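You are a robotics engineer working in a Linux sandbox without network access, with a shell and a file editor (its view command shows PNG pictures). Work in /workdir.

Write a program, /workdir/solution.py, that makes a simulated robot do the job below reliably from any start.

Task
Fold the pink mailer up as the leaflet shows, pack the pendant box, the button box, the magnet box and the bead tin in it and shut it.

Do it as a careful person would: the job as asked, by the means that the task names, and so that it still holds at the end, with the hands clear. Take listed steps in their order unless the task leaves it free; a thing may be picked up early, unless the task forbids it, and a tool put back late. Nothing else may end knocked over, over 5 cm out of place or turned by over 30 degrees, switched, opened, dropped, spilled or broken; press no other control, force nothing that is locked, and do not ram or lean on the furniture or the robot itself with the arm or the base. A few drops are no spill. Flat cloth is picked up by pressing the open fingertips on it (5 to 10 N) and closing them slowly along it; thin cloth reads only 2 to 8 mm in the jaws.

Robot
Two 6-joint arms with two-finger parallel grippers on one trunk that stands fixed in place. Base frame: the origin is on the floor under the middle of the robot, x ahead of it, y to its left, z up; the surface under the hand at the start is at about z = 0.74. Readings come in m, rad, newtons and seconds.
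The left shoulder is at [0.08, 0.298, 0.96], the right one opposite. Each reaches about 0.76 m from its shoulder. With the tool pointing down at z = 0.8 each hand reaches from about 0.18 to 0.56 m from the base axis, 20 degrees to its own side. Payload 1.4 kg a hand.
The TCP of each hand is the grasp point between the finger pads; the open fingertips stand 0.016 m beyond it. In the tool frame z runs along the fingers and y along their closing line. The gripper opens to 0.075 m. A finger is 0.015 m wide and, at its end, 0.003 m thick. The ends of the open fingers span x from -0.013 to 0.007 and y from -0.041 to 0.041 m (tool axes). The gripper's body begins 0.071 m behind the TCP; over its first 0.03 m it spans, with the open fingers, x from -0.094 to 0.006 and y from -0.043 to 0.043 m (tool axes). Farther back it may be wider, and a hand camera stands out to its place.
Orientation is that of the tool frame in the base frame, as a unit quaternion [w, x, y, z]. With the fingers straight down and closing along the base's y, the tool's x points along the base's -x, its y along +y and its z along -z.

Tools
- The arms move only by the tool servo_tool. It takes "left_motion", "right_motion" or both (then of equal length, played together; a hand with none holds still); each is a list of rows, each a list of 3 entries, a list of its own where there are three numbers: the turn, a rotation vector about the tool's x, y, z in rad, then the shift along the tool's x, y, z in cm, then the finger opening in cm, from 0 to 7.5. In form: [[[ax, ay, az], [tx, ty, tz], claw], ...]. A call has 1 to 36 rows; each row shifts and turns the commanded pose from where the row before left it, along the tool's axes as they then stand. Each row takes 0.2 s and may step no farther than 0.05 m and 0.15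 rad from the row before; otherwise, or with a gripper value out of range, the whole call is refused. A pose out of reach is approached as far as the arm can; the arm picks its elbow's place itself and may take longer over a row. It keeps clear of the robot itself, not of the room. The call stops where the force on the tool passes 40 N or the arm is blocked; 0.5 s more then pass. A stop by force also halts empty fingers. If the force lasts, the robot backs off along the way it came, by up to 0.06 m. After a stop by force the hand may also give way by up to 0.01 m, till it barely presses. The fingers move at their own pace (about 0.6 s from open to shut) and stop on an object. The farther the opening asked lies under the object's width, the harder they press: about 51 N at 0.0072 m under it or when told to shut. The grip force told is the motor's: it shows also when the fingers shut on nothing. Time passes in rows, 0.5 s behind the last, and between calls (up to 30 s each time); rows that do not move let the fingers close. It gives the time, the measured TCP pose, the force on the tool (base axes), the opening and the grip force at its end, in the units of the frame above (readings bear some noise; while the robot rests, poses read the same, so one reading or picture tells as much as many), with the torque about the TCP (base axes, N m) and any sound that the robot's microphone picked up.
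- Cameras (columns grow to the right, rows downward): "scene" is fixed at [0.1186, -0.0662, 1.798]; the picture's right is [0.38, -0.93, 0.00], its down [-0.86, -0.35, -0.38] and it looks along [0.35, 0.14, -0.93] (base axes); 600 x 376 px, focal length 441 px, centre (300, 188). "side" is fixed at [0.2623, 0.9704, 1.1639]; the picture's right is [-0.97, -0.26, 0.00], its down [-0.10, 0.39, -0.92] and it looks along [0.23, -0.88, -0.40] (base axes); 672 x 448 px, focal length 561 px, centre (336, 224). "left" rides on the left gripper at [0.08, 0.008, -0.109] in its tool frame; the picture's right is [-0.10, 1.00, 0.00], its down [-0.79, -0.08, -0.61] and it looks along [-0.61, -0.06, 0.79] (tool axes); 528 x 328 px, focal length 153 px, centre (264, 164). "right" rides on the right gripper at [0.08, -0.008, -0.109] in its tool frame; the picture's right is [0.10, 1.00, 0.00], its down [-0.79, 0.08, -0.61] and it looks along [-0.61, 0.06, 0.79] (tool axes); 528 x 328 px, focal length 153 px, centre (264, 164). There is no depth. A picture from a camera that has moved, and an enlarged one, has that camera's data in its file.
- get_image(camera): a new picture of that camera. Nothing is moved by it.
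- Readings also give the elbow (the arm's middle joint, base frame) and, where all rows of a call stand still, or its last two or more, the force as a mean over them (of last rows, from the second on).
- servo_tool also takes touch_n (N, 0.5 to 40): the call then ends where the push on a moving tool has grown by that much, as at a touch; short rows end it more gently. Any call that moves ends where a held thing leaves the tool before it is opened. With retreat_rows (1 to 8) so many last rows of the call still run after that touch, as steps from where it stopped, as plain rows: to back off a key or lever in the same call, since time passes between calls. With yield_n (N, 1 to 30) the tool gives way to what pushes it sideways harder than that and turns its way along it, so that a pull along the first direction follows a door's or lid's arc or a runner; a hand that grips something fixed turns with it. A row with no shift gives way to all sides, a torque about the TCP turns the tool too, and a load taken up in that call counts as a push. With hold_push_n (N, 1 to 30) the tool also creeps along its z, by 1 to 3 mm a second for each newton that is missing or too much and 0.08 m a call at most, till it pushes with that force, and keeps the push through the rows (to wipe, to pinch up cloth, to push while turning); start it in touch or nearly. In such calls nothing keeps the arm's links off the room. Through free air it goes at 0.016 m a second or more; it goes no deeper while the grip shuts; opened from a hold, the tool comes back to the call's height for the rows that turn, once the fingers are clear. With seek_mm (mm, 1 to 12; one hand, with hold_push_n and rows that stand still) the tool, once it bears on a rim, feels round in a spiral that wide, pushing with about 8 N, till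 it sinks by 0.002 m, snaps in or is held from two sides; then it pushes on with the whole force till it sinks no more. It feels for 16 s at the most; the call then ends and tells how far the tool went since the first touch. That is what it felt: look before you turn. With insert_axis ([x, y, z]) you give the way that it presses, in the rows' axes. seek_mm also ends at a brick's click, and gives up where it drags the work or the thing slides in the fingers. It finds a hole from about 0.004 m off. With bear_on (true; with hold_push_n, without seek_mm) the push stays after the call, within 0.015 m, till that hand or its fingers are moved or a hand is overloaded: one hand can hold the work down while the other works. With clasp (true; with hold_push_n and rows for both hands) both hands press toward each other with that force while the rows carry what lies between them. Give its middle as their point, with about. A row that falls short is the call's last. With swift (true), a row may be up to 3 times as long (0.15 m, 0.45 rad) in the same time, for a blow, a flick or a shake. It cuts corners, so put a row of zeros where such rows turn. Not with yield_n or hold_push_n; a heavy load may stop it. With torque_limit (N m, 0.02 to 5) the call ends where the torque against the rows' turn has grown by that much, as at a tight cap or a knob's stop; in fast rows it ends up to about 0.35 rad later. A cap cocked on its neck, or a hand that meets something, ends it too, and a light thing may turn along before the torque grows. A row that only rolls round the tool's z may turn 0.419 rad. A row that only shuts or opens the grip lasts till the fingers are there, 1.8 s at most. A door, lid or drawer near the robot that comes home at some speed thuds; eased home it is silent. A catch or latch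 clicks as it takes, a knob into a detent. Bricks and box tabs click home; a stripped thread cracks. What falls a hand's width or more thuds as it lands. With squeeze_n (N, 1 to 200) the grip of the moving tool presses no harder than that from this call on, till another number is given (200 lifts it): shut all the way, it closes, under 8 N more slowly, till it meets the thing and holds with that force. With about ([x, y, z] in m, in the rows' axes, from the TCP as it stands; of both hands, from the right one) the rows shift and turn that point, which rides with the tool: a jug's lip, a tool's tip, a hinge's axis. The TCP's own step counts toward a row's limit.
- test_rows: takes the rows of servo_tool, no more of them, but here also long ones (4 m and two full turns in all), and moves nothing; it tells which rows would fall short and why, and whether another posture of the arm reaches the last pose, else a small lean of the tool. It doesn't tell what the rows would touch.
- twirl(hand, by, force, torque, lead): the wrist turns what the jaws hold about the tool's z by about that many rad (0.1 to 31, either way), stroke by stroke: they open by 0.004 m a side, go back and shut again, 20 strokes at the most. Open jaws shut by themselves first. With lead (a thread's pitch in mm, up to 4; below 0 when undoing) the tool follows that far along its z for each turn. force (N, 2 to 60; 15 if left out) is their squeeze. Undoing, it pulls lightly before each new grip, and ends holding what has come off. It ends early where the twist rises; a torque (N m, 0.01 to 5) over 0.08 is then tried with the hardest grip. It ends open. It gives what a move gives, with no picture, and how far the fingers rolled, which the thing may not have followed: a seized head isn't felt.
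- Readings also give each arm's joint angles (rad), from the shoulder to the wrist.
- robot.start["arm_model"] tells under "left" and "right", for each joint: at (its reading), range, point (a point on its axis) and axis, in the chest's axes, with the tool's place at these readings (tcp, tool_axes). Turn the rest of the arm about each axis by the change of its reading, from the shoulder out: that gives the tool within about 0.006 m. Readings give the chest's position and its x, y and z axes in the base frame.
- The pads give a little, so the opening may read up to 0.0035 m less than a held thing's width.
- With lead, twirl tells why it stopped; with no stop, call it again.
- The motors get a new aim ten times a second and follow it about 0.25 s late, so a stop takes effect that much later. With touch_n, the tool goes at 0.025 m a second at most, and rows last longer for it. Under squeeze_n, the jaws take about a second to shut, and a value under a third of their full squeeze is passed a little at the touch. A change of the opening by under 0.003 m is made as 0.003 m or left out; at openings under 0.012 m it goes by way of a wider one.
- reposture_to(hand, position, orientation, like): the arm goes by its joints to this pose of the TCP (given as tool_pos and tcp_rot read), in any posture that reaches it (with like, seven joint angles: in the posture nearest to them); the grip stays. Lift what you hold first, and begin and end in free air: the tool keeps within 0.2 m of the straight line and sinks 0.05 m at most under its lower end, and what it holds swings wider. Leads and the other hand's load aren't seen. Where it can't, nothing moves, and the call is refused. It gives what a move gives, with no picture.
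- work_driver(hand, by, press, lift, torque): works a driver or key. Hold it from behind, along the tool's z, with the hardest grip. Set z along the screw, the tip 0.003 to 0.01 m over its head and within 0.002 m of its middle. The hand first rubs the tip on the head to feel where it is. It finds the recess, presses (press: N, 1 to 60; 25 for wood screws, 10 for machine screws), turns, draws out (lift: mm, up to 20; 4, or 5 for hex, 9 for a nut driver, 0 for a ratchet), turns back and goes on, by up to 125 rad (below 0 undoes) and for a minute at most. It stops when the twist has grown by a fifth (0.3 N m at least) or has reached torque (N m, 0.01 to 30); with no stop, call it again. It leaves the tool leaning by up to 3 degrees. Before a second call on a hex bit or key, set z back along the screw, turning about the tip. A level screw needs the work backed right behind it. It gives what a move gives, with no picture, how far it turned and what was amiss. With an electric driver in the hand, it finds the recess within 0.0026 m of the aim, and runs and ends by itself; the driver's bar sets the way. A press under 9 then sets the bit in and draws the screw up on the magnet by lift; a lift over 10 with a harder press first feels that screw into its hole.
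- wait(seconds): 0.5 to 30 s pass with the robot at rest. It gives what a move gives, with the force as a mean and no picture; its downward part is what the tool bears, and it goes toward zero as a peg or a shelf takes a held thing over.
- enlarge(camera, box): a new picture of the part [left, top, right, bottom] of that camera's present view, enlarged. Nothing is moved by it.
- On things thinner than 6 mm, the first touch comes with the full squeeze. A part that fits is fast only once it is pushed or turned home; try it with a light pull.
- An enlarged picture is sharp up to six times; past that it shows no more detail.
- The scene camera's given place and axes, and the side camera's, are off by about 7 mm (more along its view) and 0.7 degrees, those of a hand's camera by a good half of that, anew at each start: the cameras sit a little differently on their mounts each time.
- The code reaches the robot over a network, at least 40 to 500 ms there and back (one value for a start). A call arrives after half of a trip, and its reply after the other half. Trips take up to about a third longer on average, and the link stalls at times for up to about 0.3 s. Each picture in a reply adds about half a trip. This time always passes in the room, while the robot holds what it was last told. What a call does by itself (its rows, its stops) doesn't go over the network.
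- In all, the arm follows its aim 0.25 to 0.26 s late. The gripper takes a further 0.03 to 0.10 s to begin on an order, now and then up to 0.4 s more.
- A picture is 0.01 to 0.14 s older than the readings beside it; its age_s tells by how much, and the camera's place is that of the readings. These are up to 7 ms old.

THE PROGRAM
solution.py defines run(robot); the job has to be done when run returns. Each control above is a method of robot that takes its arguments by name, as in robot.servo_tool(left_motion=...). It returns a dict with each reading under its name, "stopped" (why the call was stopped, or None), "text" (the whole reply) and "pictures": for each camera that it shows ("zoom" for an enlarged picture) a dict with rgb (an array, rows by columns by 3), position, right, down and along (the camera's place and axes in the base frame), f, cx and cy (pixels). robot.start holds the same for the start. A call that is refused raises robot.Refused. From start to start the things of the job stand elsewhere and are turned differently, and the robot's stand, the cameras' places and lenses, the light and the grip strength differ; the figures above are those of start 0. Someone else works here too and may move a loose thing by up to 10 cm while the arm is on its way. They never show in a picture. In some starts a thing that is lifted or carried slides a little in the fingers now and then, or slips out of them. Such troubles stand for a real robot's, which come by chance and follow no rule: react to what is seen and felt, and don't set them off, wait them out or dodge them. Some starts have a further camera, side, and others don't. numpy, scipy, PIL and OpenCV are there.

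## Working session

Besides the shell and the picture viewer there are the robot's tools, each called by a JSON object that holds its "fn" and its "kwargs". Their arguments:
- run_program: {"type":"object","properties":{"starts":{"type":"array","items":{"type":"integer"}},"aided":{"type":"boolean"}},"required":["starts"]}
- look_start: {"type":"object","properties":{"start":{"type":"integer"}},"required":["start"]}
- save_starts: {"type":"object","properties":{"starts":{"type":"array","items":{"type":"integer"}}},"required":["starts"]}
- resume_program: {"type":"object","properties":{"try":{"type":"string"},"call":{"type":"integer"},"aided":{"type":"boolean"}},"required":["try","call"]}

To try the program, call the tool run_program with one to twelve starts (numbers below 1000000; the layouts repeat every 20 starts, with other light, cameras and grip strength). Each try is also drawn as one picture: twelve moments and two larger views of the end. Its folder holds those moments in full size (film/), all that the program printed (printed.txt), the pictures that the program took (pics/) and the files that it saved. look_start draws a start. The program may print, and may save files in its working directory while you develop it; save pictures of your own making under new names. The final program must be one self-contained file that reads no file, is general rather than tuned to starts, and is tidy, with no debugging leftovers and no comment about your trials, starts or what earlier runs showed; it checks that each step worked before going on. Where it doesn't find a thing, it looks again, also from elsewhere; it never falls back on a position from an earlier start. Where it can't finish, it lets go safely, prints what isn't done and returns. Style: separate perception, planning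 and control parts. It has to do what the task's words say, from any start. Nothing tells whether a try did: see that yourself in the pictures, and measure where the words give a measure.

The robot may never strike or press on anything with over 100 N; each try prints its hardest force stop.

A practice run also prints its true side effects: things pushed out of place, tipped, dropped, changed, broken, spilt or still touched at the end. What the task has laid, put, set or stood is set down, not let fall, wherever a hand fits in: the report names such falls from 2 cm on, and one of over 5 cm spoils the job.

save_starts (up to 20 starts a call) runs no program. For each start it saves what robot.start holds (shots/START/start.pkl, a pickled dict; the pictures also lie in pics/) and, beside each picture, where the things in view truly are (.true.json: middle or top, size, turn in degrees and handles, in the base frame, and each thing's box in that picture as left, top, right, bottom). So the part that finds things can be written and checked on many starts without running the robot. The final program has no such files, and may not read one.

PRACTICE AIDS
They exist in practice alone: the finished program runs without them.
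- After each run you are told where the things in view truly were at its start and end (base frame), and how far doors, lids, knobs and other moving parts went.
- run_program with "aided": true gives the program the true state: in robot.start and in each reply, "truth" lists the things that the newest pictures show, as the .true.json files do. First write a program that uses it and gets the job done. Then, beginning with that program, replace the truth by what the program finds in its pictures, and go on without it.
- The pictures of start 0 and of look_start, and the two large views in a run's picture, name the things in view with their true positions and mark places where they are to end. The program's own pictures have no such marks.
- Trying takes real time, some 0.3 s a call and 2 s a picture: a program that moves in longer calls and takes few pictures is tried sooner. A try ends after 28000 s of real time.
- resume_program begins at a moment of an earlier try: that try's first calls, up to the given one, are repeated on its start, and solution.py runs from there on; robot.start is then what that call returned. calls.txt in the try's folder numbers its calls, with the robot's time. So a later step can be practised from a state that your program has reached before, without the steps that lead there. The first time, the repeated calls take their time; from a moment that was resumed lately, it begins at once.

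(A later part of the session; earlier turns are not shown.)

```bash
cd /workdir && ls && ls src dev && wc -l src/*.py && cat dev/mk.sh && cat dev/main.py && cat dev/devx.py
```

```text
__pycache__
dev
log.txt
pics
runs
shots
solution.py
src
start0
dev:
an_or.py
c1.py
card.py
chk.py
devx.py
dry.py
e1.py
e2.py
e3.py
e4.py
ed.py
fo.py
from
gen_or.py
geom.py
it.py
kin0.py
lg.sh
lib0.py
main.py
maps.py
mk.sh
model.py
mont.py
old_fold.py
or_in.pkl
ov.py
p1.py
rect0.npy
rect0.py
restpose.py
scan.py
seg.sh
stop
sum.sh
t1.py
t2.py
t3.py
t4.py
t5.py
ts.py
vs.py
x1.py
x2.py
x3.py
x4.py

src:
00_head.py
10_geometry.py
20_vision.py
25_table.py
30_eyes.py
35_plan.py
40_arms.py
50_moves.py
55_pack.py
60_fold.py
70_close.py
80_job.py
90_run.py
    10 src/00_head.py
   279 src/10_geometry.py
   362 src/20_vision.py
    76 src/25_table.py
    86 src/30_eyes.py
   290 src/35_plan.py
   125 src/40_arms.py
   160 src/50_moves.py
   165 src/55_pack.py
   319 src/60_fold.py
    86 src/70_close.py
    56 src/80_job.py
    15 src/90_run.py
  2029 total
#!/bin/bash
# mk.sh [main] -> solution.py (development build)
cd /workdir; cat src/[0-8]*.py dev/devx.py ${1:-dev/main.py} > solution.py; python3 -m py_compile solution.py
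def run(robot):
    job,at=begin(robot)
    tags=['cal','clear','walls','lears','lside','rears','rside','pack','flaps','shut']
    stages(job,at,[(t,f) for t,(n,f) in zip(tags,job.steps())]+[('end',None)])
    snap(job,(0,0,60),250)

# ---- development aids
import os, sys, glob, pickle, builtins, time
np.set_printoptions(precision=1,suppress=True,linewidth=220)
def log(*a):
    if os.environ.get('DRY'): builtins.print(*a); return
    with open('log.txt','a') as f: builtins.print(*a,file=f)
def print(*a):
    if not os.environ.get('DRY'): log('PRINT',*a)
    builtins.print(*a)
def startno():
    m=re.search(r'start(\d+)',os.getcwd()); return int(m.group(1)) if m else int(os.environ.get('START',16))
TN={'front wall':'front','back wall':'back','lid':'lid','tuck flap':'tuck'}
for _h in HANDS: TN.update({_h+' front ear':_h+' front ear',_h+' back ear':_h+' back ear',_h+' lid wing':_h+' wing',_h+' outer wall':_h+' outer',_h+' wall top':_h+' top',_h+' inner wall':_h+' inner'})
def short(n): return {'base':'BASE','front':'FW','back':'BW','lid':'LID','tuck':'TK'}.get(n) or ''.join(w[0] for w in n.split()).upper()
class Spy:
    """wraps the robot: keeps truth, counts calls, records"""
    def __init__(s,robot):
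        s.r=robot; s.start=robot.start; s.Refused=robot.Refused; s.n=0; s.things={}; s.fresh={}; s.rec=[]; s.note(robot.start); s.last=robot.start
    def note(s,r):
        if r.get('truth'):
            s.fresh={t['name']:t for t in r['truth']}; s.things.update(s.fresh)
    def folds(s,fresh=True): return {TN[n[12:]]:t['now'] for n,t in (s.fresh if fresh else s.things).items() if 'now' in t and n[12:] in TN}
    def __getattr__(s,name):
        def f(**k):
            r=getattr(s.r,name)(**k); s.n+=1; s.note(r)
            if 'time' in r: s.last=r
            extra=[l for l in r['text'].split('\n') if l and not re.match(r'(time|left_|right_|chest|left joints|right joints|stops so far|picture|camera)',l) and 'changed by as much' not in l]
            if extra and name not in('get_image','enlarge','test_rows'): log('   [%d]'%s.n,' / '.join(extra)[:260])
            return r
        return f
def truth(s):
    """true base pose in my frame"""
    m=s.fresh.get('pink mailer')
    if not m: return None
    G=s.__dict__.get('gauge',np.eye(4)); return apply(G,np.array(m['centre'])*1000),m['yaw']+np.degrees(np.arctan2(G[1,0],G[0,0])),m['tilt']
def say(job,tag,*hands):
    if os.environ.get('DRY'): return
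    s=job.arms.robot; a=job.arms; o='%d t%.0f %s'%(s.n,a.reading['time'],tag); b=job.box; M=b.frame()[:3,:3]
    I=lambda v:','.join('%d'%x for x in np.round(v))
    for h in hands:
        f=0
        if isinstance(h,tuple): h,f=h
        p=a.pose(h); o+=' |%s %s lag %s F %s'%(h[0],I(b.local(fingertip(p,f))),I(a.lag(h)@M),I(a.force(h)@M))+(' w%.0f'%p.w if p.w>2 else '')
    m=truth(s)
    if m:
        d=b.local(m[0]); dy=wrap(m[1]-b.yaw)
        if np.abs(d[:2]).max()>1.5 or abs(dy)>.6 or m[2]: o+=' |box %s %+.0f t%s'%(I(d),dy,m[2])
    seen=s.__dict__.setdefault('said',{}); ch={n:v for n,v in s.folds().items() if abs(v-seen.get(n,0))>1.5}; seen.update(ch)
    log(o,'|',' '.join('%s=%.0f'%(short(n),v) for n,v in ch.items()))
def seen(eyes,fit,guess=None,doubtful=(),fixed=()):
    s=eyes.arms.robot; m=s.fresh.get('pink mailer'); b=fit.box; o='   see %d (%.0f,%.0f,%.1f) sc %.2f'%(s.n,*b.origin[:2],b.yaw,fit.score())
    if m and 'scene' in [n[0] for n in fit.names]:
        s.gauge=b.frame()@np.linalg.inv(Mailer((m['centre'][0]*1000,m['centre'][1]*1000,TABLE),m['yaw']).frame())
    elif m: t=truth(s); o+=' miss %s %.1f'%(b.local(t[0])[:2],wrap(t[1]-b.yaw))
    T=s.folds(False)
    o+=' '+' '.join('%s=%.0f/%.0f'%(short(n),v,T.get(n,0)) for n,v in b.folds.items() if n in doubtful or abs(v-T.get(n,0))>4)
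    log(o)
    s.looks=s.__dict__.get('looks',0)+1
    pickle.dump(dict(views=[dict(rgb=v.rgb.astype(np.uint8),f=v.f,centre=v.centre,given=v.given,name=v.name,pose=v.pose and tuple(v.pose),hidden=np.packbits(v.hidden)) for v in fit.views],errors=fit.known,
        doubtful=doubtful,fixed=fixed,start=((guess or fit.start).origin,(guess or fit.start).yaw,(guess or fit.start).folds),truth=truth(s),folds=T,things=s.things,gauge=s.__dict__.get('gauge')),open('see_%03d.pkl'%s.n,'wb'))
def seen_item(eyes,view,fits):
    s=eyes.arms.robot; b=max(fits,key=lambda i:i.score); t=s.fresh.get(b.name) or s.things.get(b.name); o='   item %d %s %s (%.0f,%.0f,%.0f) '%(s.n,view.name,b.name[:3],*b.xy,b.yaw)+' '.join('%.2f'%f.score for f in fits)
    if t:
        G=s.__dict__.get('gauge',np.eye(4)); c=apply(G,np.array(t['centre'])*1000); o+=' miss %s'%(c[:2]-b.xy)
        if b.name!='bead tin': o+=' %.0f'%wrap(t['yaw']+np.degrees(np.arctan2(G[1,0],G[0,0]))-b.yaw,90)
    log(o); v=view
    pickle.dump(dict(views=[dict(rgb=v.rgb.astype(np.uint8),f=v.f,centre=v.centre,given=v.given,name=v.name,pose=v.pose and tuple(v.pose),hidden=np.packbits(v.hidden))],errors=eyes.errors,start=((0,0,0),0),fits=[tuple(f) for f in fits],things=s.things,gauge=s.__dict__.get('gauge')),open('item_%03d.pkl'%s.n,'wb'))
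def tipped(job,a): job.tipped=a
def moving(job,*names): job.moving=names
def snap(job,X=(0,0,50),size=450,cam='side'):
    s=job.arms.robot
    if os.environ.get('DRY'): return s.snap(job)
    if 'cams' not in s.__dict__: s.cams=dict(s.start['pictures'])
    if cam not in s.cams or cam in HANDS: 
        try: s.cams[cam]=s.get_image(camera=cam)['pictures'][cam]
        except s.Refused: return snap(job,X,size,'scene')
        if cam in HANDS: return
    p=s.cams[cam]; d=job.box.world(X)/1000-p['position']; z=d@p['along']; H,W=p['rgb'].shape[:2]
    u=np.array([p['cx']+p['f']*(d@p['right'])/z,p['cy']+p['f']*(d@p['down'])/z]); hh=min(H/2,size/2000*p['f']/z); hw=hh*W/H
    u=np.clip(u,[hw,hh],[W-hw,H-hh]); s.enlarge(camera=cam,box=[int(u[0]-hw),int(u[1]-hh),int(u[0]+hw),int(u[1]+hh)])
def checkpoint(job,tag):
    s=job.arms.robot
    if os.environ.get('DRY'): log('== ',tag); return
    st=dict(tag=tag,n=s.n,time=s.last['time'],told={h:tuple(v) for h,v in job.arms.told.items()},errors=job.arms.errors,doubt=job.eyes.doubt,gauge=s.__dict__.get('gauge'),whole={k:{**v.__dict__,'pose':v.pose and tuple(v.pose),'rgb':0,'pink':0,'colour':0} for k,v in job.eyes.whole.items()},table=job.table and job.table.__dict__,items={k:tuple(v) for k,v in job.items.items()},box=job.box and (job.box.origin,job.box.yaw,job.box.folds),things=s.things,said=s.__dict__.get('said',{}),
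            cams={k:v for k,v in s.__dict__.get('cams',s.start['pictures']).items() if k in('side','scene')},extra={k:v for k,v in job.__dict__.items() if k in('clear','held_at','doubts','locked','busy','holder')},held=tuple(job.__dict__.get('held') or ()))
    pickle.dump(st,open('ck_%03d_%s_t%.2f.pkl'%(s.n,tag,st['time']),'wb')); log('== checkpoint',tag,'call',s.n,'t%.0f'%st['time'])
def revive(c,d):
    o=c.__new__(c); o.__dict__.update(d); return o
def begin(robot):
    s=Spy(robot); t=robot.start['time']
    if t<1: return Job(s),None
    run=open('/workdir/dev/from').read().split()[0]
    f=min(sorted(glob.glob('/workdir/runs/%s_start%d/ck_*.pkl'%(run,startno()))),key=lambda f:abs(float(f.rsplit('_t',1)[1][:-4])-t))
    st=pickle.load(open(f,'rb')); assert abs(st['time']-t)<8,(st['time'],t)
    if 'left_tool_pos' not in s.start: s.start={**s.start,**robot.wait(seconds=.5)}; st['n']+=1
    job=Job.__new__(Job); a=job.arms=Arms(s); a.errors=st['errors']; a.told={h:Pose(*v) for h,v in st['told'].items()}
    e=job.eyes=Eyes.__new__(Eyes); e.arms=a; e.errors=a.errors; e.doubt=st['doubt']; e.whole={k:revive(View,{**v,'pose':v['pose'] and Pose(*v['pose'])}) for k,v in st['whole'].items()}; job.table=st['table'] and revive(TableMap,st['table']); job.items={k:Item(*v) for k,v in st['items'].items()}
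    job.box=Mailer(*st['box']); s.things={**st['things'],**s.things}; s.said=st['said']; s.cams=st['cams']; s.n=st['n']; s.gauge=st['gauge']; job.__dict__.update(st['extra']); job.held=st.get('held') and Pose(*st['held'])
    log('resumed at',st['tag'],st['n']); return job,st['tag']
def stages(job,at,steps):
    att=job.attempt
    def attempt(step,*a):
        checkpoint(job,'%s-%s%d'%(job.stage,step.__name__.replace('_',''),job.arms.robot.n)); return att(step,*a)
    job.attempt=attempt; at=at and at.split('-')[0]
    names=[n for n,f in steps]; stop=open('/workdir/dev/stop').read().strip() if not os.environ.get('DRY') else ''
    for n,f in steps[names.index(at) if at else 0:]:
        try:
            job.stage=n; checkpoint(job,n)
            if n==stop or f is None: return
            f()
        except Exception as e:
            import traceback; log('FAILURE',repr(e),[(x.name,x.lineno) for x in traceback.extract_tb(e.__traceback__)[-4:]]); return
    checkpoint(job,'end')
def loadsee(f):
    d=pickle.load(open(f,'rb')); V=[]
    for x in d['views']:
        v=View(dict(rgb=x['rgb'],f=x['f'],cx=x['centre'][0],cy=x['centre'][1],right=x['given'][:3,0],down=x['given'][:3,1],along=x['given'][:3,2],position=x['given'][:3,3]/1000),x['name'],x['pose'] and Pose(*x['pose']))
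        v.hidden=np.unpackbits(x['hidden'])[:v.hidden.size].reshape(v.hidden.shape); v.camera=v.placed(d['errors']); V.append(v)
    d['views']=V; d['start']=Mailer(*d['start']); return d
def overlay(view,box,scale=1):
    img=np.ascontiguousarray(np.clip(view.rgb,0,255).astype(np.uint8)[...,::-1]); img[view.hidden>0]=img[view.hidden>0]*.6+np.array([60,0,0])
    img=cv2.resize(img,None,fx=scale,fy=scale,interpolation=cv2.INTER_CUBIC)
    i,px,n,d=pink_borders(view,box)
    if len(i):
        o,w=find_steps(view,px,n,np.clip(2.5*d,2.5,80))
        for p,oo,ww,dd in zip(px,o,w,d): cv2.circle(img,tuple(((p*scale-.5)*16).astype(int)),20,(0,255,0) if ww>.4 and abs(oo)<1.8*np.hypot(.5,.8*dd) else (255,0,0),-1,cv2.LINE_AA,4)
    return img
def loadpic(f):
    import json; from PIL import Image
    d=json.load(open(f[:-4]+'.json')); d['rgb']=np.array(Image.open(f).convert('RGB')); return d
def sheet(ims,cols,out='/workdir/pics/m.png'):
    H=max(i.shape[0] for i in ims); W=max(i.shape[1] for i in ims); ims=[np.pad(i,((0,H-i.shape[0]),(0,W-i.shape[1]),(0,0))) for i in ims]; ims+=[ims[0]*0]*(-len(ims)%cols)
    cv2.imwrite(out,np.vstack([np.hstack(ims[i:i+cols]) for i in range(0,len(ims),cols)]))
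```

```bash
cd /workdir && cat src/00_head.py src/10_geometry.py src/40_arms.py
```

```text
"""Fold the pink mailer, pack the four small things in it and shut it."""
import re
from collections import namedtuple

import cv2
import numpy as np
from scipy import linalg, ndimage, optimize
from scipy.spatial import ConvexHull
from scipy.spatial.transform import Rotation


# ----------------------------------------------------------------------------
# Geometry. Lengths are in mm and angles in degrees; only class Arms and class
# View deal in the robot's own units.
# ----------------------------------------------------------------------------

HANDS = ("left", "right")
SIDE = {"left": -1, "right": 1}  # the hand's side along the mailer's x
OTHER = {"left": "right", "right": "left"}
UP = np.array([0.0, 0.0, 1.0])
TABLE = 740.0

Pose = namedtuple("Pose", "p R w")  # TCP, tool axes (columns), finger opening


class Failure(Exception):
    """A step that could not be done."""


def vec(*values):
    return np.array(values, float)


def unit(v):
    return np.asarray(v, float) / np.linalg.norm(v)


def sin(a):
    return np.sin(np.radians(a))


def cos(a):
    return np.cos(np.radians(a))


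def tan(a):
    return np.tan(np.radians(a))


def wrap(a, period=360):
    return (a + period / 2) % period - period / 2


def turn(rotvec):
    return Rotation.from_rotvec(np.radians(rotvec)).as_matrix()


def turn_between(Ra, Rb):
    """The rotation vector, in the axes Ra, that takes Ra to Rb."""
    return np.degrees(Rotation.from_matrix(Ra.T @ Rb).as_rotvec())


def axes(z, x):
    """A frame with this z, and its x as near to the given one as may be."""
    z = unit(z)
    x = unit(x - z * (z @ x))
    return np.c_[x, np.cross(z, x), z]


def rigid(R=np.eye(3), p=(0, 0, 0)):
    T = np.eye(4)
    T[:3, :3], T[:3, 3] = R, p
    return T


def apply(T, points):
    return np.asarray(points, float) @ T[:3, :3].T + T[:3, 3]


def between(a, b, share):
    """The pose this share of the way from a to b."""
    return Pose(a.p + share * (b.p - a.p), a.R @ turn(share * turn_between(a.R, b.R)), b.w)


def shifted(pose, by, w=None):
    return Pose(pose.p + by, pose.R, pose.w if w is None else w)


def moved(T, pose):
    return Pose(apply(T, pose.p), T[:3, :3] @ pose.R, pose.w)


def nudge(values, pivot):
    """The transform that turns by values[3:] about the pivot and shifts by values[:3]."""
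    R = turn(values[3:])
    return rigid(R, pivot - R @ pivot + values[:3])


# ---- the arms

FINGERTIP = vec(2, 0, 16)  # in tool axes, fingers shut
PALM = vec(6, 0, -71)  # the edge of the gripper's body, between the fingers
WRIST = vec(44, 0, 166.3)  # from the wrist's centre to the TCP, in tool axes
TOOL_DOWN = np.diag([-1.0, 1.0, -1.0])
JOINT_LOW = vec(-147.8, -88, 2, -88, -88, -118)
JOINT_HIGH = vec(147.8, 118, 175, 88, 88, 118)
STIFFNESS = vec(180, 350, 240, 14, 16, 9.5) * 1000  # of the joints, N mm per rad


def shoulder(hand):
    return vec(60, -300 * SIDE[hand], 960)


def joints_for(hand, pose):
    """The joint angles of a pose, and how far (degrees) they are from a limit."""
    wrist = pose.p - pose.R @ WRIST - shoulder(hand)
    base = np.degrees(np.arctan2(wrist[1], wrist[0]))
    local = turn(-base * UP) @ pose.R @ TOOL_DOWN
    pitch, swing, roll = Rotation.from_matrix(local).as_euler("YXZ", degrees=True)
    out = np.hypot(wrist[0], wrist[1]) - 20 + 74 * sin(pitch)
    up = wrist[2] + 74 * cos(pitch)
    upper, fore, span = 264, np.hypot(245, 60), np.hypot(out, up)
    bend = np.degrees(np.arccos(np.clip((span**2 - upper**2 - fore**2) / (2 * upper * fore), -1, 1)))
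    lift = np.degrees(np.arctan2(out, up) - np.arctan2(fore * sin(bend), upper + fore * cos(bend)))
    elbow = bend + np.degrees(np.arctan2(60, 245))
    q = vec(base, lift, elbow, pitch - lift - elbow + 180, swing, roll)
    return q, min((q - JOINT_LOW).min(), (JOINT_HIGH - q).min(), (upper + fore - span) / 2)


def links(hand, q):
    """The frames of the six links, each with its origin on its joint's axis, and the tool's."""
    steps = ((shoulder(hand), q[0] * UP), ((20, 0, 0), (0, q[1], 0)), ((0, 0, 264), (0, q[2], 0)),
             ((-60, 0, 245), (0, q[3] - 180, 0)), ((0, 0, -74), (q[4], 0, 0)), ((0, 0, 0), q[5] * UP))
    frames, T = [], np.eye(4)
    for offset, rotation in steps:
        T = T @ rigid(turn(rotation), offset)
        frames.append(T)
    return frames + [T @ rigid(TOOL_DOWN, TOOL_DOWN @ WRIST)]


def jacobian(hand, q, point):
    """How a point of the tool shifts (mm) and the tool turns (rad) per rad of each joint."""
    spins = [T[:3, axis] for T, axis in zip(links(hand, q), (2, 1, 1, 1, 0, 2))]
    return np.array([np.r_[np.cross(spin, point - T[:3, 3]), spin] for T, spin in zip(links(hand, q), spins)]).T


def misreading(hand, q, errors):
    """From the tool's pose as read to the true one. errors: the shoulder's shift and the joints' offsets."""
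    return rigid(p=errors[:3]) @ links(hand, q + errors[3:])[-1] @ np.linalg.inv(links(hand, q)[-1])


def fingertip(pose, finger=0):
    """The tip of finger +1 or -1 (by the tool's y), or the middle between them."""
    return pose.p + pose.R @ (FINGERTIP + vec(0, finger * pose.w / 2, 0))


def within_joints(hand, pose, margin=4.0):
    """The pose, turned about its fingertip as far as the wrist's joints need."""
    q, low, high = joints_for(hand, pose)[0], JOINT_LOW + (0, 0, 0, margin, margin, margin), JOINT_HIGH - (0, 0, 0, margin, margin, margin)
    if ((low < q) & (q < high))[3:].all():
        return pose

    def reached(q):
        tool = links(hand, q)[-1]
        return Pose(tool[:3, 3], tool[:3, :3], pose.w)

    def misses(q):
        return np.r_[10 * (fingertip(reached(q)) - fingertip(pose)), turn_between(pose.R, reached(q).R)]

    return reached(optimize.least_squares(misses, np.clip(q, low + 0.1, high - 0.1), bounds=(low, high), xtol=1e-4).x)


def loaded(hand, pose, force, finger=0, point=None):
    """What to tell the soft arm, so that it stands at the pose while a fingertip, or a point of the tool, exerts the force."""
    q = joints_for(hand, pose)[0]
    give = jacobian(hand, q, fingertip(pose, finger) if point is None else pose.p + pose.R @ point)[:3].T @ force / STIFFNESS
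    free, told = links(hand, q)[-1], links(hand, q + np.degrees(give))[-1]
    return Pose(pose.p + told[:3, 3] - free[:3, 3], told[:3, :3], pose.w)


# ---- the mailer. Its frame: x along the front wall, y toward the lid, z up.

BOARD = 3.0
FRONT, RIM, SIDE_FOLD, EAR_FOLD, WING_FOLD = 51.5, 128.8, 83.2, 79.8, 72.0
TUCK_FOLD, TOP_FOLD, INNER_FOLD, INNER_EDGE = 228.0, 160.3, 167.1, 241.5
WALL = RIM - FRONT
HUB = vec(0, 47, 0)  # the flat blank needs the least room when it turns about this point

Panel = namedtuple("Panel", "parent fold outward outline")


def make_panels():
    """Each panel's parent, a point of its fold, the way it extends, and its outline when flat."""
    def mirrored(points, sx=1, sy=1):
        return np.array(points, float) * (sx, sy)

    def about_x(half):
        return np.r_[mirrored(half), mirrored(half, sx=-1)[::-1]]

    def about_y(half):
        return np.r_[mirrored(half), mirrored(half, sy=-1)[::-1]]

    ear = [(80, 55), (123, 55), (127, 59), (127, 110.5), (103, 125), (80, 127)]
    wing = [(72, 223.5), (140, 198.5), (140, 174.5), (127, 160), (116.5, 150), (98, 138.5), (82, 133), (72, 131.5)]
    tuck = [(67.5, TUCK_FOLD), (67.5, 281), (66, 289), (61.6, 295), (55, 299.5), (47.5, 301)]
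    panels = {
        "base": Panel(None, (0, FRONT), (0, -1), about_x([(SIDE_FOLD, -FRONT), (SIDE_FOLD, FRONT)])),
        "front": Panel("base", (0, -FRONT), (0, -1), about_x([(80.5, -FRONT), (80.5, -RIM)])),
        "back": Panel("base", (0, FRONT), (0, 1), about_x([(80.5, FRONT), (80.5, RIM)])),
        "lid": Panel("back", (0, RIM), (0, 1), about_x([(72.7, RIM), (72.7, TUCK_FOLD)])),
        "tuck": Panel("lid", (0, TUCK_FOLD), (0, 1), about_x(tuck)),
    }
    for hand, s in SIDE.items():
        for name, parent, fold, outline in (
                ("front ear", "front", EAR_FOLD, mirrored(ear, sy=-1)),
                ("back ear", "back", EAR_FOLD, ear),
                ("wing", "lid", WING_FOLD, wing),
                ("outer", "base", SIDE_FOLD, about_y([(SIDE_FOLD, 53), (TOP_FOLD, 53)])),
                ("top", hand + " outer", TOP_FOLD, about_y([(TOP_FOLD, 53), (INNER_FOLD, 49)])),
                ("inner", hand + " top", INNER_FOLD, about_y([(INNER_FOLD, 48.7), (INNER_EDGE, 46)]))):
            panels[f"{hand} {name}"] = Panel(parent, (s * fold, 0), (s, 0), mirrored(outline, sx=s))
    return panels


PANELS = make_panels()


def side_panels(hand):
    return [f"{hand} {name}" for name in ("outer", "top", "inner", "front ear", "back ear")]


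def hanging_on(name):
    """A panel and all that turn with it."""
    return [name] + [other for child, panel in PANELS.items() if panel.parent == name for other in hanging_on(child)]


class Mailer:
    """Where the mailer lies and how far each of its panels is folded. The base's fold is how far it rocks on its back edge."""

    def __init__(self, origin, yaw, folds=None):
        self.origin, self.yaw = vec(*origin), float(yaw)
        self.folds = dict.fromkeys(PANELS, 0.0)
        self.folds.update(folds or {})

    def copy(self):
        return Mailer(self.origin, self.yaw, self.folds)

    def folded(self, folds):
        return Mailer(self.origin, self.yaw, {**self.folds, **folds})

    def frame(self):
        return rigid(turn(self.yaw * UP), self.origin)

    def world(self, point):
        return apply(self.frame(), point)

    def direction(self, v):
        return turn(self.yaw * UP) @ np.asarray(v, float)

    def local(self, point):
        return (np.asarray(point, float) - self.origin) @ turn(self.yaw * UP)

    def corners(self):
        """The corners of each panel, in the world."""
        frames = self.panel_frames()
        return [apply(frames[name], np.pad(panel.outline, ((0, 0), (0, 1)))) for name, panel in PANELS.items()]

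    def panel_frames(self):
        """For each panel, the transform from the flat blank's frame to the world."""
        frames = {None: self.frame()}
        turns = turn([vec(outward[1], -outward[0], 0) * self.folds[name] for name, (_, _, outward, _) in PANELS.items()])
        for (name, panel), R in zip(PANELS.items(), turns):
            pivot = vec(*panel.fold, BOARD / 2)
            frames[name] = frames[panel.parent] @ rigid(R, pivot - R @ pivot)
        return frames

    def tool(self, tip, pointing, camera, w=0.0, finger=0, panel=None):
        """The pose with a fingertip at tip. All is given in the mailer's frame, or as on a panel of the flat blank."""
        R = axes(pointing, vec(*camera))
        pose = Pose(tip - R @ (FINGERTIP + vec(0, finger * w / 2, 0)), R, float(w))
        return moved(self.panel_frames()[panel] if panel else self.frame(), pose)


# ---- the things to pack, in the order of the task: length and width of each. They are all equally high.

ITEMS = {"pendant box": (64, 46), "button box": (58, 44), "magnet box": (50, 50), "bead tin": (48, 48)}
ITEM_HEIGHT, TIN_LABEL = 16.0, 41.0

Item = namedtuple("Item", "name xy yaw score")


# ----------------------------------------------------------------------------
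# Control
# ----------------------------------------------------------------------------

ROW_TIME, ROW_SHIFT, ROW_TURN, CALL_ROWS = 0.2, 48.0, 8.3, 36
ITEM_SQUEEZE, FULL_SQUEEZE = 25, 200


def as_rows(way):
    return [[np.radians(turn_between(a.R, b.R)).tolist(), (a.R.T @ (b.p - a.p) / 10).tolist(), float(np.clip(b.w / 10, 0, 7.5))]
            for a, b in zip(way, way[1:])]


class Arms:
    """Moves the hands through poses. These are true poses, as far as the arms' errors are known."""

    def __init__(self, robot):
        self.robot, self.reading, self.heard = robot, robot.start, ""
        self.errors = {hand: np.zeros(9) for hand in HANDS}
        self.told = {hand: self.as_read(hand) for hand in HANDS}

    def call(self, name, **arguments):
        try:
            reply = getattr(self.robot, name)(**arguments)
        except self.robot.Refused as refusal:
            raise Failure("the robot refused a call: %s" % refusal)
        if "left_tool_pos" in reply:
            self.reading = reply
        self.heard += " ".join(re.findall(r"heard: .*", reply["text"]))
        return reply

    def as_read(self, hand):
        w, x, y, z = self.reading[hand + "_tcp_rot"]
        return Pose(1000 * vec(*self.reading[hand + "_tool_pos"]), Rotation.from_quat([x, y, z, w]).as_matrix(),
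                    1000 * self.reading[hand + "_grip_width"])

    def to_true(self, hand, pose):
        return moved(misreading(hand, joints_for(hand, pose)[0], self.errors[hand]), pose)

    def to_told(self, hand, pose):
        errors = self.errors[hand]
        q = joints_for(hand, shifted(pose, -errors[:3]))[0] - errors[3:]
        return within_joints(hand, moved(np.linalg.inv(misreading(hand, q, errors)), pose))

    def pose(self, hand):
        return self.to_true(hand, self.as_read(hand))

    def aim(self, hand):
        return self.to_true(hand, self.told[hand])

    def tip(self, hand, finger=0):
        return fingertip(self.pose(hand), finger)

    def force(self, hand):
        return vec(*self.reading[hand + "_contact_force"])

    def lag(self, hand):
        """From where the fingertip is to where it was told to be."""
        return fingertip(self.aim(hand)) - self.tip(hand)

    def wait(self, seconds):
        self.call("wait", seconds=seconds)

    def move(self, ways, speed=200.0, spin=40.0, carrying=False, may_stop=False, **options):
        """Takes each hand through its list of poses, in step. Gives the reason of a stop, which fails unless it may stop.

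        The robot stops when a thing leaves the fingers. Unless they are carrying it, the move then goes on."""
        count = max(map(len, ways.values()))
        ahead = [{hand: self.to_told(hand, way[min(i, len(way) - 1)]) for hand, way in ways.items()} for i in range(count)]
        for _ in range(30):
            rows = [{hand: self.told[hand] for hand in ways}]
            for goal in ahead:
                legs = {hand: (rows[-1][hand], goal[hand]) for hand in ways}
                count = max(max(np.linalg.norm(b.p - a.p) / min(speed * ROW_TIME, ROW_SHIFT),
                                np.linalg.norm(turn_between(a.R, b.R)) / min(spin * ROW_TIME, ROW_TURN)) for a, b in legs.values())
                count = max(1, int(np.ceil(count - 1e-3)))
                rows += [{hand: between(a, b, (k + 1) / count) for hand, (a, b) in legs.items()} for k in range(count)]
            stopped, last = self.play(rows[:CALL_ROWS + 1], options)
            ahead = rows[last + (not stopped):]
            if not ahead or stopped and (carrying or "left the tool" not in stopped):
                break
        if stopped and not may_stop:
            raise Failure("a move was stopped: " + stopped)
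        return stopped

    def play(self, rows, options):
        """One call. Gives the reason of a stop, and the last row that was begun."""
        ways = {hand: [row[hand] for row in rows] for hand in rows[0]}
        reply = self.call("servo_tool", **{hand + "_motion": as_rows(way) for hand, way in ways.items()}, **options)
        short = re.search(r"hand out of reach.*", reply["text"])
        stopped = reply["stopped"] or (short and short.group(0))
        row = re.search(r"row (\d+)", stopped or "")
        last = min(int(row.group(1)), len(rows) - 1) if row else len(rows) - 1
        for hand, way in ways.items():
            a, b, now = way[last - 1], way[last], self.as_read(hand)
            step = b.p - a.p
            if "now the measured one" in (stopped or "") or hand + " hand out of reach" in reply["text"]:
                self.told[hand] = now._replace(w=b.w)
            elif stopped and step @ step > 1e-6:
                self.told[hand] = b._replace(p=a.p + step * ((now.p - a.p) @ step) / (step @ step))
            else:
                self.told[hand] = b
        return stopped, last

    def can_go(self, hand, *poses):
        """Whether the arm would get through these poses, by the robot's own test."""
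        way = [self.told[hand]] + [self.to_told(hand, pose) for pose in poses]
        way = way[:1] + [between(a, b, share) for a, b in zip(way, way[1:]) for share in (0.25, 0.5, 0.75, 1)]
        return "fall short" not in self.call("test_rows", **{hand + "_motion": as_rows(way)})["text"]

    def go(self, hand, *poses, **options):
        return self.move({hand: list(poses)}, **options)

    def shift(self, hand, by, w=None, **options):
        return self.go(hand, shifted(self.aim(hand), by, w), **options)

    def settle(self, hand, pose, finger=0, rounds=2, limit=12.0, **options):
        """Adds to the command what the arm gives under its load, so that the fingertip gets to the pose."""
        for _ in range(rounds):
            miss = fingertip(pose, finger) - self.tip(hand, finger)
            if np.linalg.norm(miss) < 1.5:
                break
            self.shift(hand, miss * min(1.0, limit / np.linalg.norm(miss)), speed=60, **options)
```

```bash
cd /workdir && cat src/50_moves.py src/55_pack.py src/80_job.py src/90_run.py
```

```text
FOLDING_PLACE, PACKING_PLACE = 430.0, 415.0  # how far ahead the mailer is held once its walls stand


class Moves:
    """The moves that several steps share. Places and directions are given in the mailer's frame."""

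    def __init__(self, robot):
        self.arms = Arms(robot)
        self.eyes = Eyes(self.arms)
        self.box = self.table = self.clear = None
        self.items, self.doubts = {}, []
        self.locked = []  # the panels of the finished side walls
        self.busy = set()  # the hands that hold or press the mailer
        self.holder = self.held = self.held_at = None  # the hand that keeps it in place, its pose, and where it grips

    def exerting(self, hand, pose, force, finger=0):
        return loaded(hand, pose, self.box.direction(force), finger)

    def step_aside(self, poses):
        """Takes hands to poses in free air. If that is stopped, each goes alone and more slowly."""
        if poses and self.arms.move({hand: [pose] for hand, pose in poses.items()}, may_stop=True):
            for hand, pose in poses.items():
                self.arms.go(hand, pose, speed=100, spin=20, may_stop=True)

    def look(self, *doubtful):
        """Takes the free hands aside and looks at the mailer. If it doesn't show, both hands let go and look from elsewhere."""
        for lookout in (None, None) + LOOKOUTS:
            free = [hand for hand in HANDS if hand not in self.busy]
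            self.step_aside({hand: over_table(hand, *lookout) if lookout else at_rest(self.box, hand) for hand in free})
            box = self.eyes.follow(self.box, doubtful, self.locked, free)
            if box:
                self.box = box
                self.held_at = self.holder and box.local(self.arms.tip(self.holder))
                return
            self.withdraw(*self.busy)
        raise Failure("lost sight of the mailer")

    def achieve(self, panel, good, enough, step, *arguments):
        """Repeats a step till the cameras show its fold at a good angle. At the last try, enough will do."""
        for _ in range(3):
            if self.box.folds[panel] >= good:
                return
            self.attempt(step, *arguments)
            self.look(panel)
        if self.box.folds[panel] < enough:
            raise Failure("the %s stays at %.0f degrees" % (panel, self.box.folds[panel]))

    def attempt(self, step, *arguments):
        """Tells whether a step went through. If not, both hands draw back."""
        try:
            step(*arguments)
            return True
        except Failure as failure:
            print("Drawing back:", failure)
            self.withdraw(*HANDS)
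            return False

    def withdraw(self, *hands):
        """Opens the fingers and draws them back along their own way, whatever they touch."""
        for hand in sorted(hands, key=lambda hand: hand in self.busy):
            pose = self.arms.pose(hand)
            w = max(pose.w, 30) if hand in self.busy else pose.w
            for way in ([backed(pose, 2, w)], [backed(pose, 50, w)], [shifted(backed(pose, 55, w), 60 * UP)]):
                self.arms.go(hand, *way, speed=100, may_stop=True)
            self.release(hand)

    def release(self, hand):
        self.busy.discard(hand)
        if hand == self.holder:
            self.holder = None

    def pin(self, hand, x, y, lean, forward=0, force=(0, 0, -24), above=80):
        """Presses the card to the table with shut fingers."""
        pose = pinning(self.box, hand, x, y, lean, forward)
        self.arms.go(hand, shifted(pose, above * UP), shifted(pose, 12 * UP))
        self.arms.go(hand, pose, self.exerting(hand, pose, force), speed=60)
        say(self, "pin", hand)

    def grip(self, hand, pose, w=44.0, depth=50.0):
        """Comes in along the open fingers and shuts them on the card."""
        self.arms.go(hand, shifted(backed(pose, depth + 5, w), 40 * UP), backed(pose, depth, w), backed(pose, 0, w))
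        self.busy.add(hand)
        self.arms.go(hand, pose, squeeze_n=FULL_SQUEEZE)
        say(self, "gripped", hand)
        self.check_grip(hand)

    def check_grip(self, hand):
        log("   w %.1f" % self.arms.as_read(hand).w)
        if not 0.5 < self.arms.as_read(hand).w < 13:
            raise Failure("the %s hand has no hold of the card" % hand)

    def let_go(self, hand, w=36.0, depth=45.0):
        pose = self.arms.pose(hand)
        self.arms.go(hand, backed(pose, 0, w))
        self.arms.go(hand, backed(pose, depth, w), shifted(backed(pose, depth + 5, w), 45 * UP))
        self.release(hand)

    def lift_off(self, *hands, height=110):
        poses = {hand: self.arms.pose(hand)._replace(w=self.arms.aim(hand).w) for hand in hands}
        self.arms.move({hand: [shifted(pose, 3 * UP), shifted(pose, height * UP)] for hand, pose in poses.items()})
        self.busy -= set(hands)

    def hold(self, hand, x=FOLDING_PLACE):
        """Holds the mailer in place by a finished side wall, or else by the front wall."""
        def grasp(box):
            return on_side_wall(box, hand, 0, 12, 46) if hand + " outer" in self.locked else on_front_wall(box, hand)

        if self.holder != hand:
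            self.grip(hand, grasp(self.box))
            if self.holder:
                self.let_go(self.holder)
            self.holder, self.held_at = hand, None
        goal = in_place(self.box, x)
        if not is_near(self.box, goal, 12, 3):
            self.arms.go(hand, grasp(goal), speed=100)
            self.box, self.held_at = goal, None
        if self.held_at is None:
            self.held = self.arms.aim(hand)
            self.look()

    def track(self):
        """The mailer goes with the hand that holds it."""
        self.box.origin[:2] += (self.arms.tip(self.holder) - self.box.world(self.held_at))[:2]

    def against_hold(self, hand, poses, forces, finger=0, **options):
        """Takes a hand through poses in which it exerts these forces, while the other hand bears them."""
        forces = np.broadcast_to(forces, (len(poses), 3))
        self.arms.move({hand: [self.exerting(hand, pose, force, finger) for pose, force in zip(poses, forces)],
                        self.holder: [self.exerting(self.holder, self.held, -force) for force in forces]}, **options)

    def slide(self, goal, press=6.0):
        """Drags the flat blank to a new place with a fingertip of each hand."""
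        arms, start = self.arms, self.box
        steps = 2 + int(max(abs(wrap(goal.yaw - start.yaw)) / 12, np.linalg.norm(goal.origin - start.origin) / 45))
        stages = slide_stages(start, goal, steps)
        spots = {hand: finger_spot(hand, stages, self.table.front) for hand in HANDS}
        ways = {hand: [Pose(stage.world(spots[hand]), axes((0.1, 0.33 * s, -1), (-1, 0, 0)), 0.0) for stage in stages]
                for hand, s in SIDE.items()}
        ways = {hand: [shifted(pose, -pose.R @ FINGERTIP) for pose in way] for hand, way in ways.items()}
        arms.move({hand: [shifted(way[0], 100 * UP), shifted(way[0], 12 * UP)] for hand, way in ways.items()})
        arms.move({hand: [loaded(hand, way[0], -press / 2 * UP)] for hand, way in ways.items()}, speed=50)
        say(self, "slide down", *HANDS)
        bias = {hand: -1.5 * UP for hand in HANDS}
        for k in list(range(1, steps)) + [steps - 1] * 2:
            misses = {hand: (fingertip(way[k]) - arms.tip(hand)) * (1, 1, 0) for hand, way in ways.items()}
            if k == steps - 1 and max(map(np.linalg.norm, misses.values())) < 4:
                break
            poses = {}
            for hand, way in ways.items():
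                bias[hand] = bias[hand] + np.clip((arms.force(hand)[2] - press - 2) / 3.5, -2, 2) * UP
                poses[hand] = [loaded(hand, shifted(way[k], bias[hand] + 2 * UP), press * (0.7 * unit(way[k].p - way[k - 1].p) - UP))]
            arms.move(poses, speed=100)
            for hand, way in ways.items():
                bias[hand] = bias[hand] + np.clip(0.7 * (fingertip(way[k]) - arms.tip(hand)), -10, 10) * (1, 1, 0)
            self.box = stages[k]
            say(self, "slid", *HANDS)
        self.box = stages[-1]
        self.lift_off(*HANDS)


class Packing(Moves):
    """Finds the items, puts them aside and stacks them in the mailer."""

    def look_for(self, *names):
        """Looks over the table, with the arms out of the way, till all of these have been seen. Gives those that weren't."""
        missing = {name: self.items[name].xy if name in self.items else self.box.origin[:2] for name in names}
        for lookout in LOOKOUTS:
            self.step_aside({hand: over_table(hand, *lookout) for hand in HANDS})
            table, items = self.eyes.scan_table(self.box, missing)
            self.table = self.table or table
            self.items.update(items)
            missing = {name: place for name, place in missing.items() if name not in items}
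            if not missing:
                break
        return list(missing)

    def find_items(self, *names):
        missing = self.look_for(*names)
        if missing and self.look_for(*missing):
            raise Failure("could not find the " + " or the ".join(missing))

    def others(self, name):
        return [item for item in self.items.values() if item.name != name]

    def reach_for(self, hand, item, leans):
        """Brings the open hand over an item. Gives the grasp, or None if there is none."""
        for heading, lean, width in grasps(hand, item, self.others(item.name), leans):
            pose = on_item(item.xy, heading, lean)
            way = [shifted(pose, z * UP) for z in (HOVER + 60, HOVER)]
            if not touches(self.box, hand, pose) and self.arms.can_go(hand, *way, pose, shifted(pose, (-24, 0, -2))):
                self.arms.go(hand, *way)
                return heading, lean, width
        return None

    def drag_nearer(self, hand, item):
        """Pulls an item that no grasp reaches toward the middle of the hand's range, with a fingertip on its top."""
        arms, s = self.arms, SIDE[hand]
        outward = turn(bearing(hand, item.xy) * UP)
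        pull = 60 * unit(vec(430, -330 * s, 0) - (*item.xy, 0))
        for lean in (20, 0, 35, 50):
            R = outward @ axes((sin(lean), 0, -cos(lean)), (0, -s, 0))
            pose = Pose(vec(*item.xy, TABLE + ITEM_HEIGHT) + pull / 8 - R @ FINGERTIP, R, 0.0)
            way = [shifted(pose, 90 * UP), shifted(pose, 10 * UP)]
            if not touches(self.box, hand, pose, 3) and arms.can_go(hand, *way, pose, shifted(pose, pull)):
                arms.go(hand, *way)
                arms.go(hand, loaded(hand, pose, -5 * UP), loaded(hand, shifted(pose, pull), pull / 30 - 5 * UP), speed=50, may_stop=True)
                say(self, "dragged", hand)
                self.lift_off(hand)
                return
        raise Failure("the %s lies out of reach" % item.name)

    def pick(self, name, leans):
        """Takes an item, where the hand's own camera shows it. Gives the hand and the grasp, or None if it needs other leans."""
        arms = self.arms
        for _ in range(8):
            item = self.items[name]
            hand = "left" if item.xy[1] > 0 else "right"
            grasp = self.reach_for(hand, item, leans)
            if not grasp and len(leans) == 1:
                return None
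            if grasp:
                seen = self.eyes.identify([name], item.xy, 24, hand)
                if seen:
                    self.items[name] = seen
                    heading, lean, width = grasp
                    swing = 0 if name == "bead tin" else wrap(seen.yaw - item.yaw, 90 if name == "magnet box" else 180)
                    if abs(swing) > 12 or np.linalg.norm(seen.xy - item.xy) > 14:
                        continue
                    if self.close_on(hand, on_item(seen.xy, heading + swing, lean), width):
                        return hand, heading + swing, lean, width
                arms.shift(hand, 80 * UP)
            else:
                self.drag_nearer(hand, item)
            self.find_items(name)
        raise Failure("could not take hold of the " + name)

    def close_on(self, hand, pose, width):
        arms = self.arms
        if not arms.go(hand, shifted(pose, 22 * UP), may_stop=True):
            arms.settle(hand, shifted(pose, 22 * UP))
            arms.shift(hand, -22 * UP, touch_n=10, may_stop=True)
        say(self, "down", hand)
        if arms.tip(hand)[2] < TABLE + 10:
            arms.shift(hand, 0 * UP, w=0, squeeze_n=ITEM_SQUEEZE, may_stop=True)
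            say(self, "closed on %d" % width, hand)
            if self.holds(hand, width):
                return True
        arms.shift(hand, 0 * UP, w=75, may_stop=True)
        arms.shift(hand, HOVER * UP)
        return False

    def holds(self, hand, width):
        return -5 < self.arms.as_read(hand).w - width < 3

    def bring(self, hand, width, *poses, **options):
        """Carries the item through these poses. Tells whether it is still in the fingers."""
        stopped = self.arms.go(hand, *poses, carrying=True, may_stop=True, **options)
        say(self, "brought", hand)
        return self.holds(hand, width) and "left the tool" not in (stopped or "")

    def set_down(self, hand, width, z):
        """Lowers the held item till it bears, the fingertips no lower than z, and lets go."""
        arms = self.arms
        done = self.bring(hand, width, shifted(arms.aim(hand), (z - arms.tip(hand)[2]) * UP), speed=20, touch_n=5)
        arms.go(hand, arms.pose(hand)._replace(w=min(width + 12, 75)))
        return done

    def park(self, name):
        """Sets an item down at the side, where it is out of the way and easy to take."""
        arms = self.arms
        for _ in range(4):
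            hand, heading, lean, width = self.pick(name, (LEAN, 32, 38, 13, 0, -7))
            item, z = self.items[name], arms.tip(hand)[2]
            spot = parking_spot(self.table, self.clear, hand, self.others(name))
            swing = wrap(bearing(hand, spot) - bearing(hand, item.xy))
            for swing in (swing, 0, -heading):
                way = [on_item(xy, heading + a, lean, z + up, 0) for xy, a, up in ((item.xy, 0, 28), (spot, swing, 28), (spot, swing, 8))]
                if arms.can_go(hand, *way):
                    break
            done = self.bring(hand, width, *way, speed=150) and self.set_down(hand, width, z - 3)
            arms.shift(hand, 100 * UP)
            if done:
                self.items[name] = item._replace(xy=spot, yaw=item.yaw + swing)
                return
            self.find_items(name)
        raise Failure("could not put the %s aside" % name)

    def stow(self, name, level):
        """Takes an item to the stack in the middle of the mailer."""
        arms, box = self.arms, self.box
        grasp = self.pick(name, (LEAN,))
        if not grasp:
            self.park(name)
            return
        hand, _, _, width = grasp
        depth = arms.tip(hand)[2] - TABLE
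        way = into_box(box, hand, level, depth)
        if self.bring(hand, width, shifted(arms.aim(hand), 28 * UP), *way[:-1], speed=150):
            arms.settle(hand, way[-2], carrying=True, may_stop=True)
            if self.holds(hand, width) and self.bring(hand, width, shifted(arms.aim(hand), way[-1].p - way[-2].p), speed=80):
                self.set_down(hand, width, TABLE + BOARD + depth - 3)
        say(self, "stowed", hand)
        arms.shift(hand, max(TABLE + WALL + 30 - arms.tip(hand)[2], 0) * UP, speed=120)
        if abs(box.local(arms.tip(hand))[0]) < 175:
            arms.go(hand, *[shifted(pose, 10 * UP, arms.aim(hand).w) for pose in way[2:0:-1]])

    def pack(self):
        """Stacks the items in the mailer. One that shows neither there nor on the table is noted."""
        level = 0
        for name in ITEMS:
            self.find_items(name)
            for _ in range(6):
                self.stow(name, level)
                self.step_aside({hand: over_table(hand, *LOOKOUTS[0]) for hand in HANDS})
                if self.eyes.identify([name], self.box.origin[:2], 24, z=TABLE + BOARD + (level + 1) * ITEM_HEIGHT):
                    level += 1
                    break
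                if self.look_for(name):
                    self.doubts.append("the %s is neither on the table nor to be seen in the mailer" % name)
                    break
            else:
                raise Failure("could not pack the " + name)
            del self.items[name]


class Job(Closing):
    def survey(self):
        """Looks at the flat blank from several postures, which shows the errors of arms and cameras."""
        stations = ((330, 300, 170, 5, 0, 0), (420, 250, 90, 35, 10, 0), (300, 130, 110, 5, 25, 70), (450, 130, 120, 15, 0, 80),
                    (320, 200, 70, 20, 15, 20))
        for station in stations:
            self.step_aside({hand: over_table(hand, *station) for hand in HANDS})
            self.box = self.eyes.find_flat(self.box) or self.box
        if not self.box:
            raise Failure("could not find the blank")

    def first_place(self):
        """Where the flat blank is worked on: on the table, and short of what stands behind."""
        return Mailer((min(max(335, self.table.front + 50), self.table.back - 318), 0, TABLE), -90)

    def clear_table(self):
        self.find_items(*ITEMS)
        log("table", self.table.front, self.table.back)
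        self.clear = clearance(self.table, self.box, self.first_place())
        for name in ITEMS:
            if self.clear[self.table.cells(self.items[name].xy)] < 50:
                self.park(name)

    def place_blank(self):
        goal = self.first_place()
        for _ in range(9):
            self.step_aside({hand: at_rest(goal, hand) for hand in HANDS})
            box = self.eyes.find_flat(self.box)
            if box:
                self.box = box
            else:
                self.look()
            if np.linalg.norm(self.box.origin - goal.origin) < 10 and abs(wrap(self.box.yaw - goal.yaw)) < 3:
                return
            self.slide(next_stroke(self.box, goal))
        raise Failure("could not slide the blank into place")

    def fill(self):
        self.hold("left", PACKING_PLACE)
        self.let_go("left")
        self.look()
        self.pack()

    def steps(self):
        return [("find the blank", self.survey),
                ("make room for it", self.clear_table),
                ("raise the front and back walls", self.raise_walls),
                ("fold the left ears in", lambda: self.fold_ears("left")),
                ("roll and lock the left wall", lambda: self.build_side("left")),
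                ("fold the right ears in", lambda: self.fold_ears("right")),
                ("roll and lock the right wall", lambda: self.build_side("right")),
                ("pack the four things", self.fill),
                ("bend the lid's flaps", self.bend_flaps),
                ("shut the lid", self.shut)]


def run(robot):
    job = Job(robot)
    steps = job.steps()
    try:
        while steps:
            steps[0][1]()
            del steps[0]
    except Failure as failure:
        print("Giving up:", failure)
        job.withdraw(*HANDS)
    for doubt in job.doubts:
        print("Not certain:", doubt)
    print("Not done: " + "; ".join(name for name, _ in steps) if steps else "The mailer is folded, packed and shut.")
```

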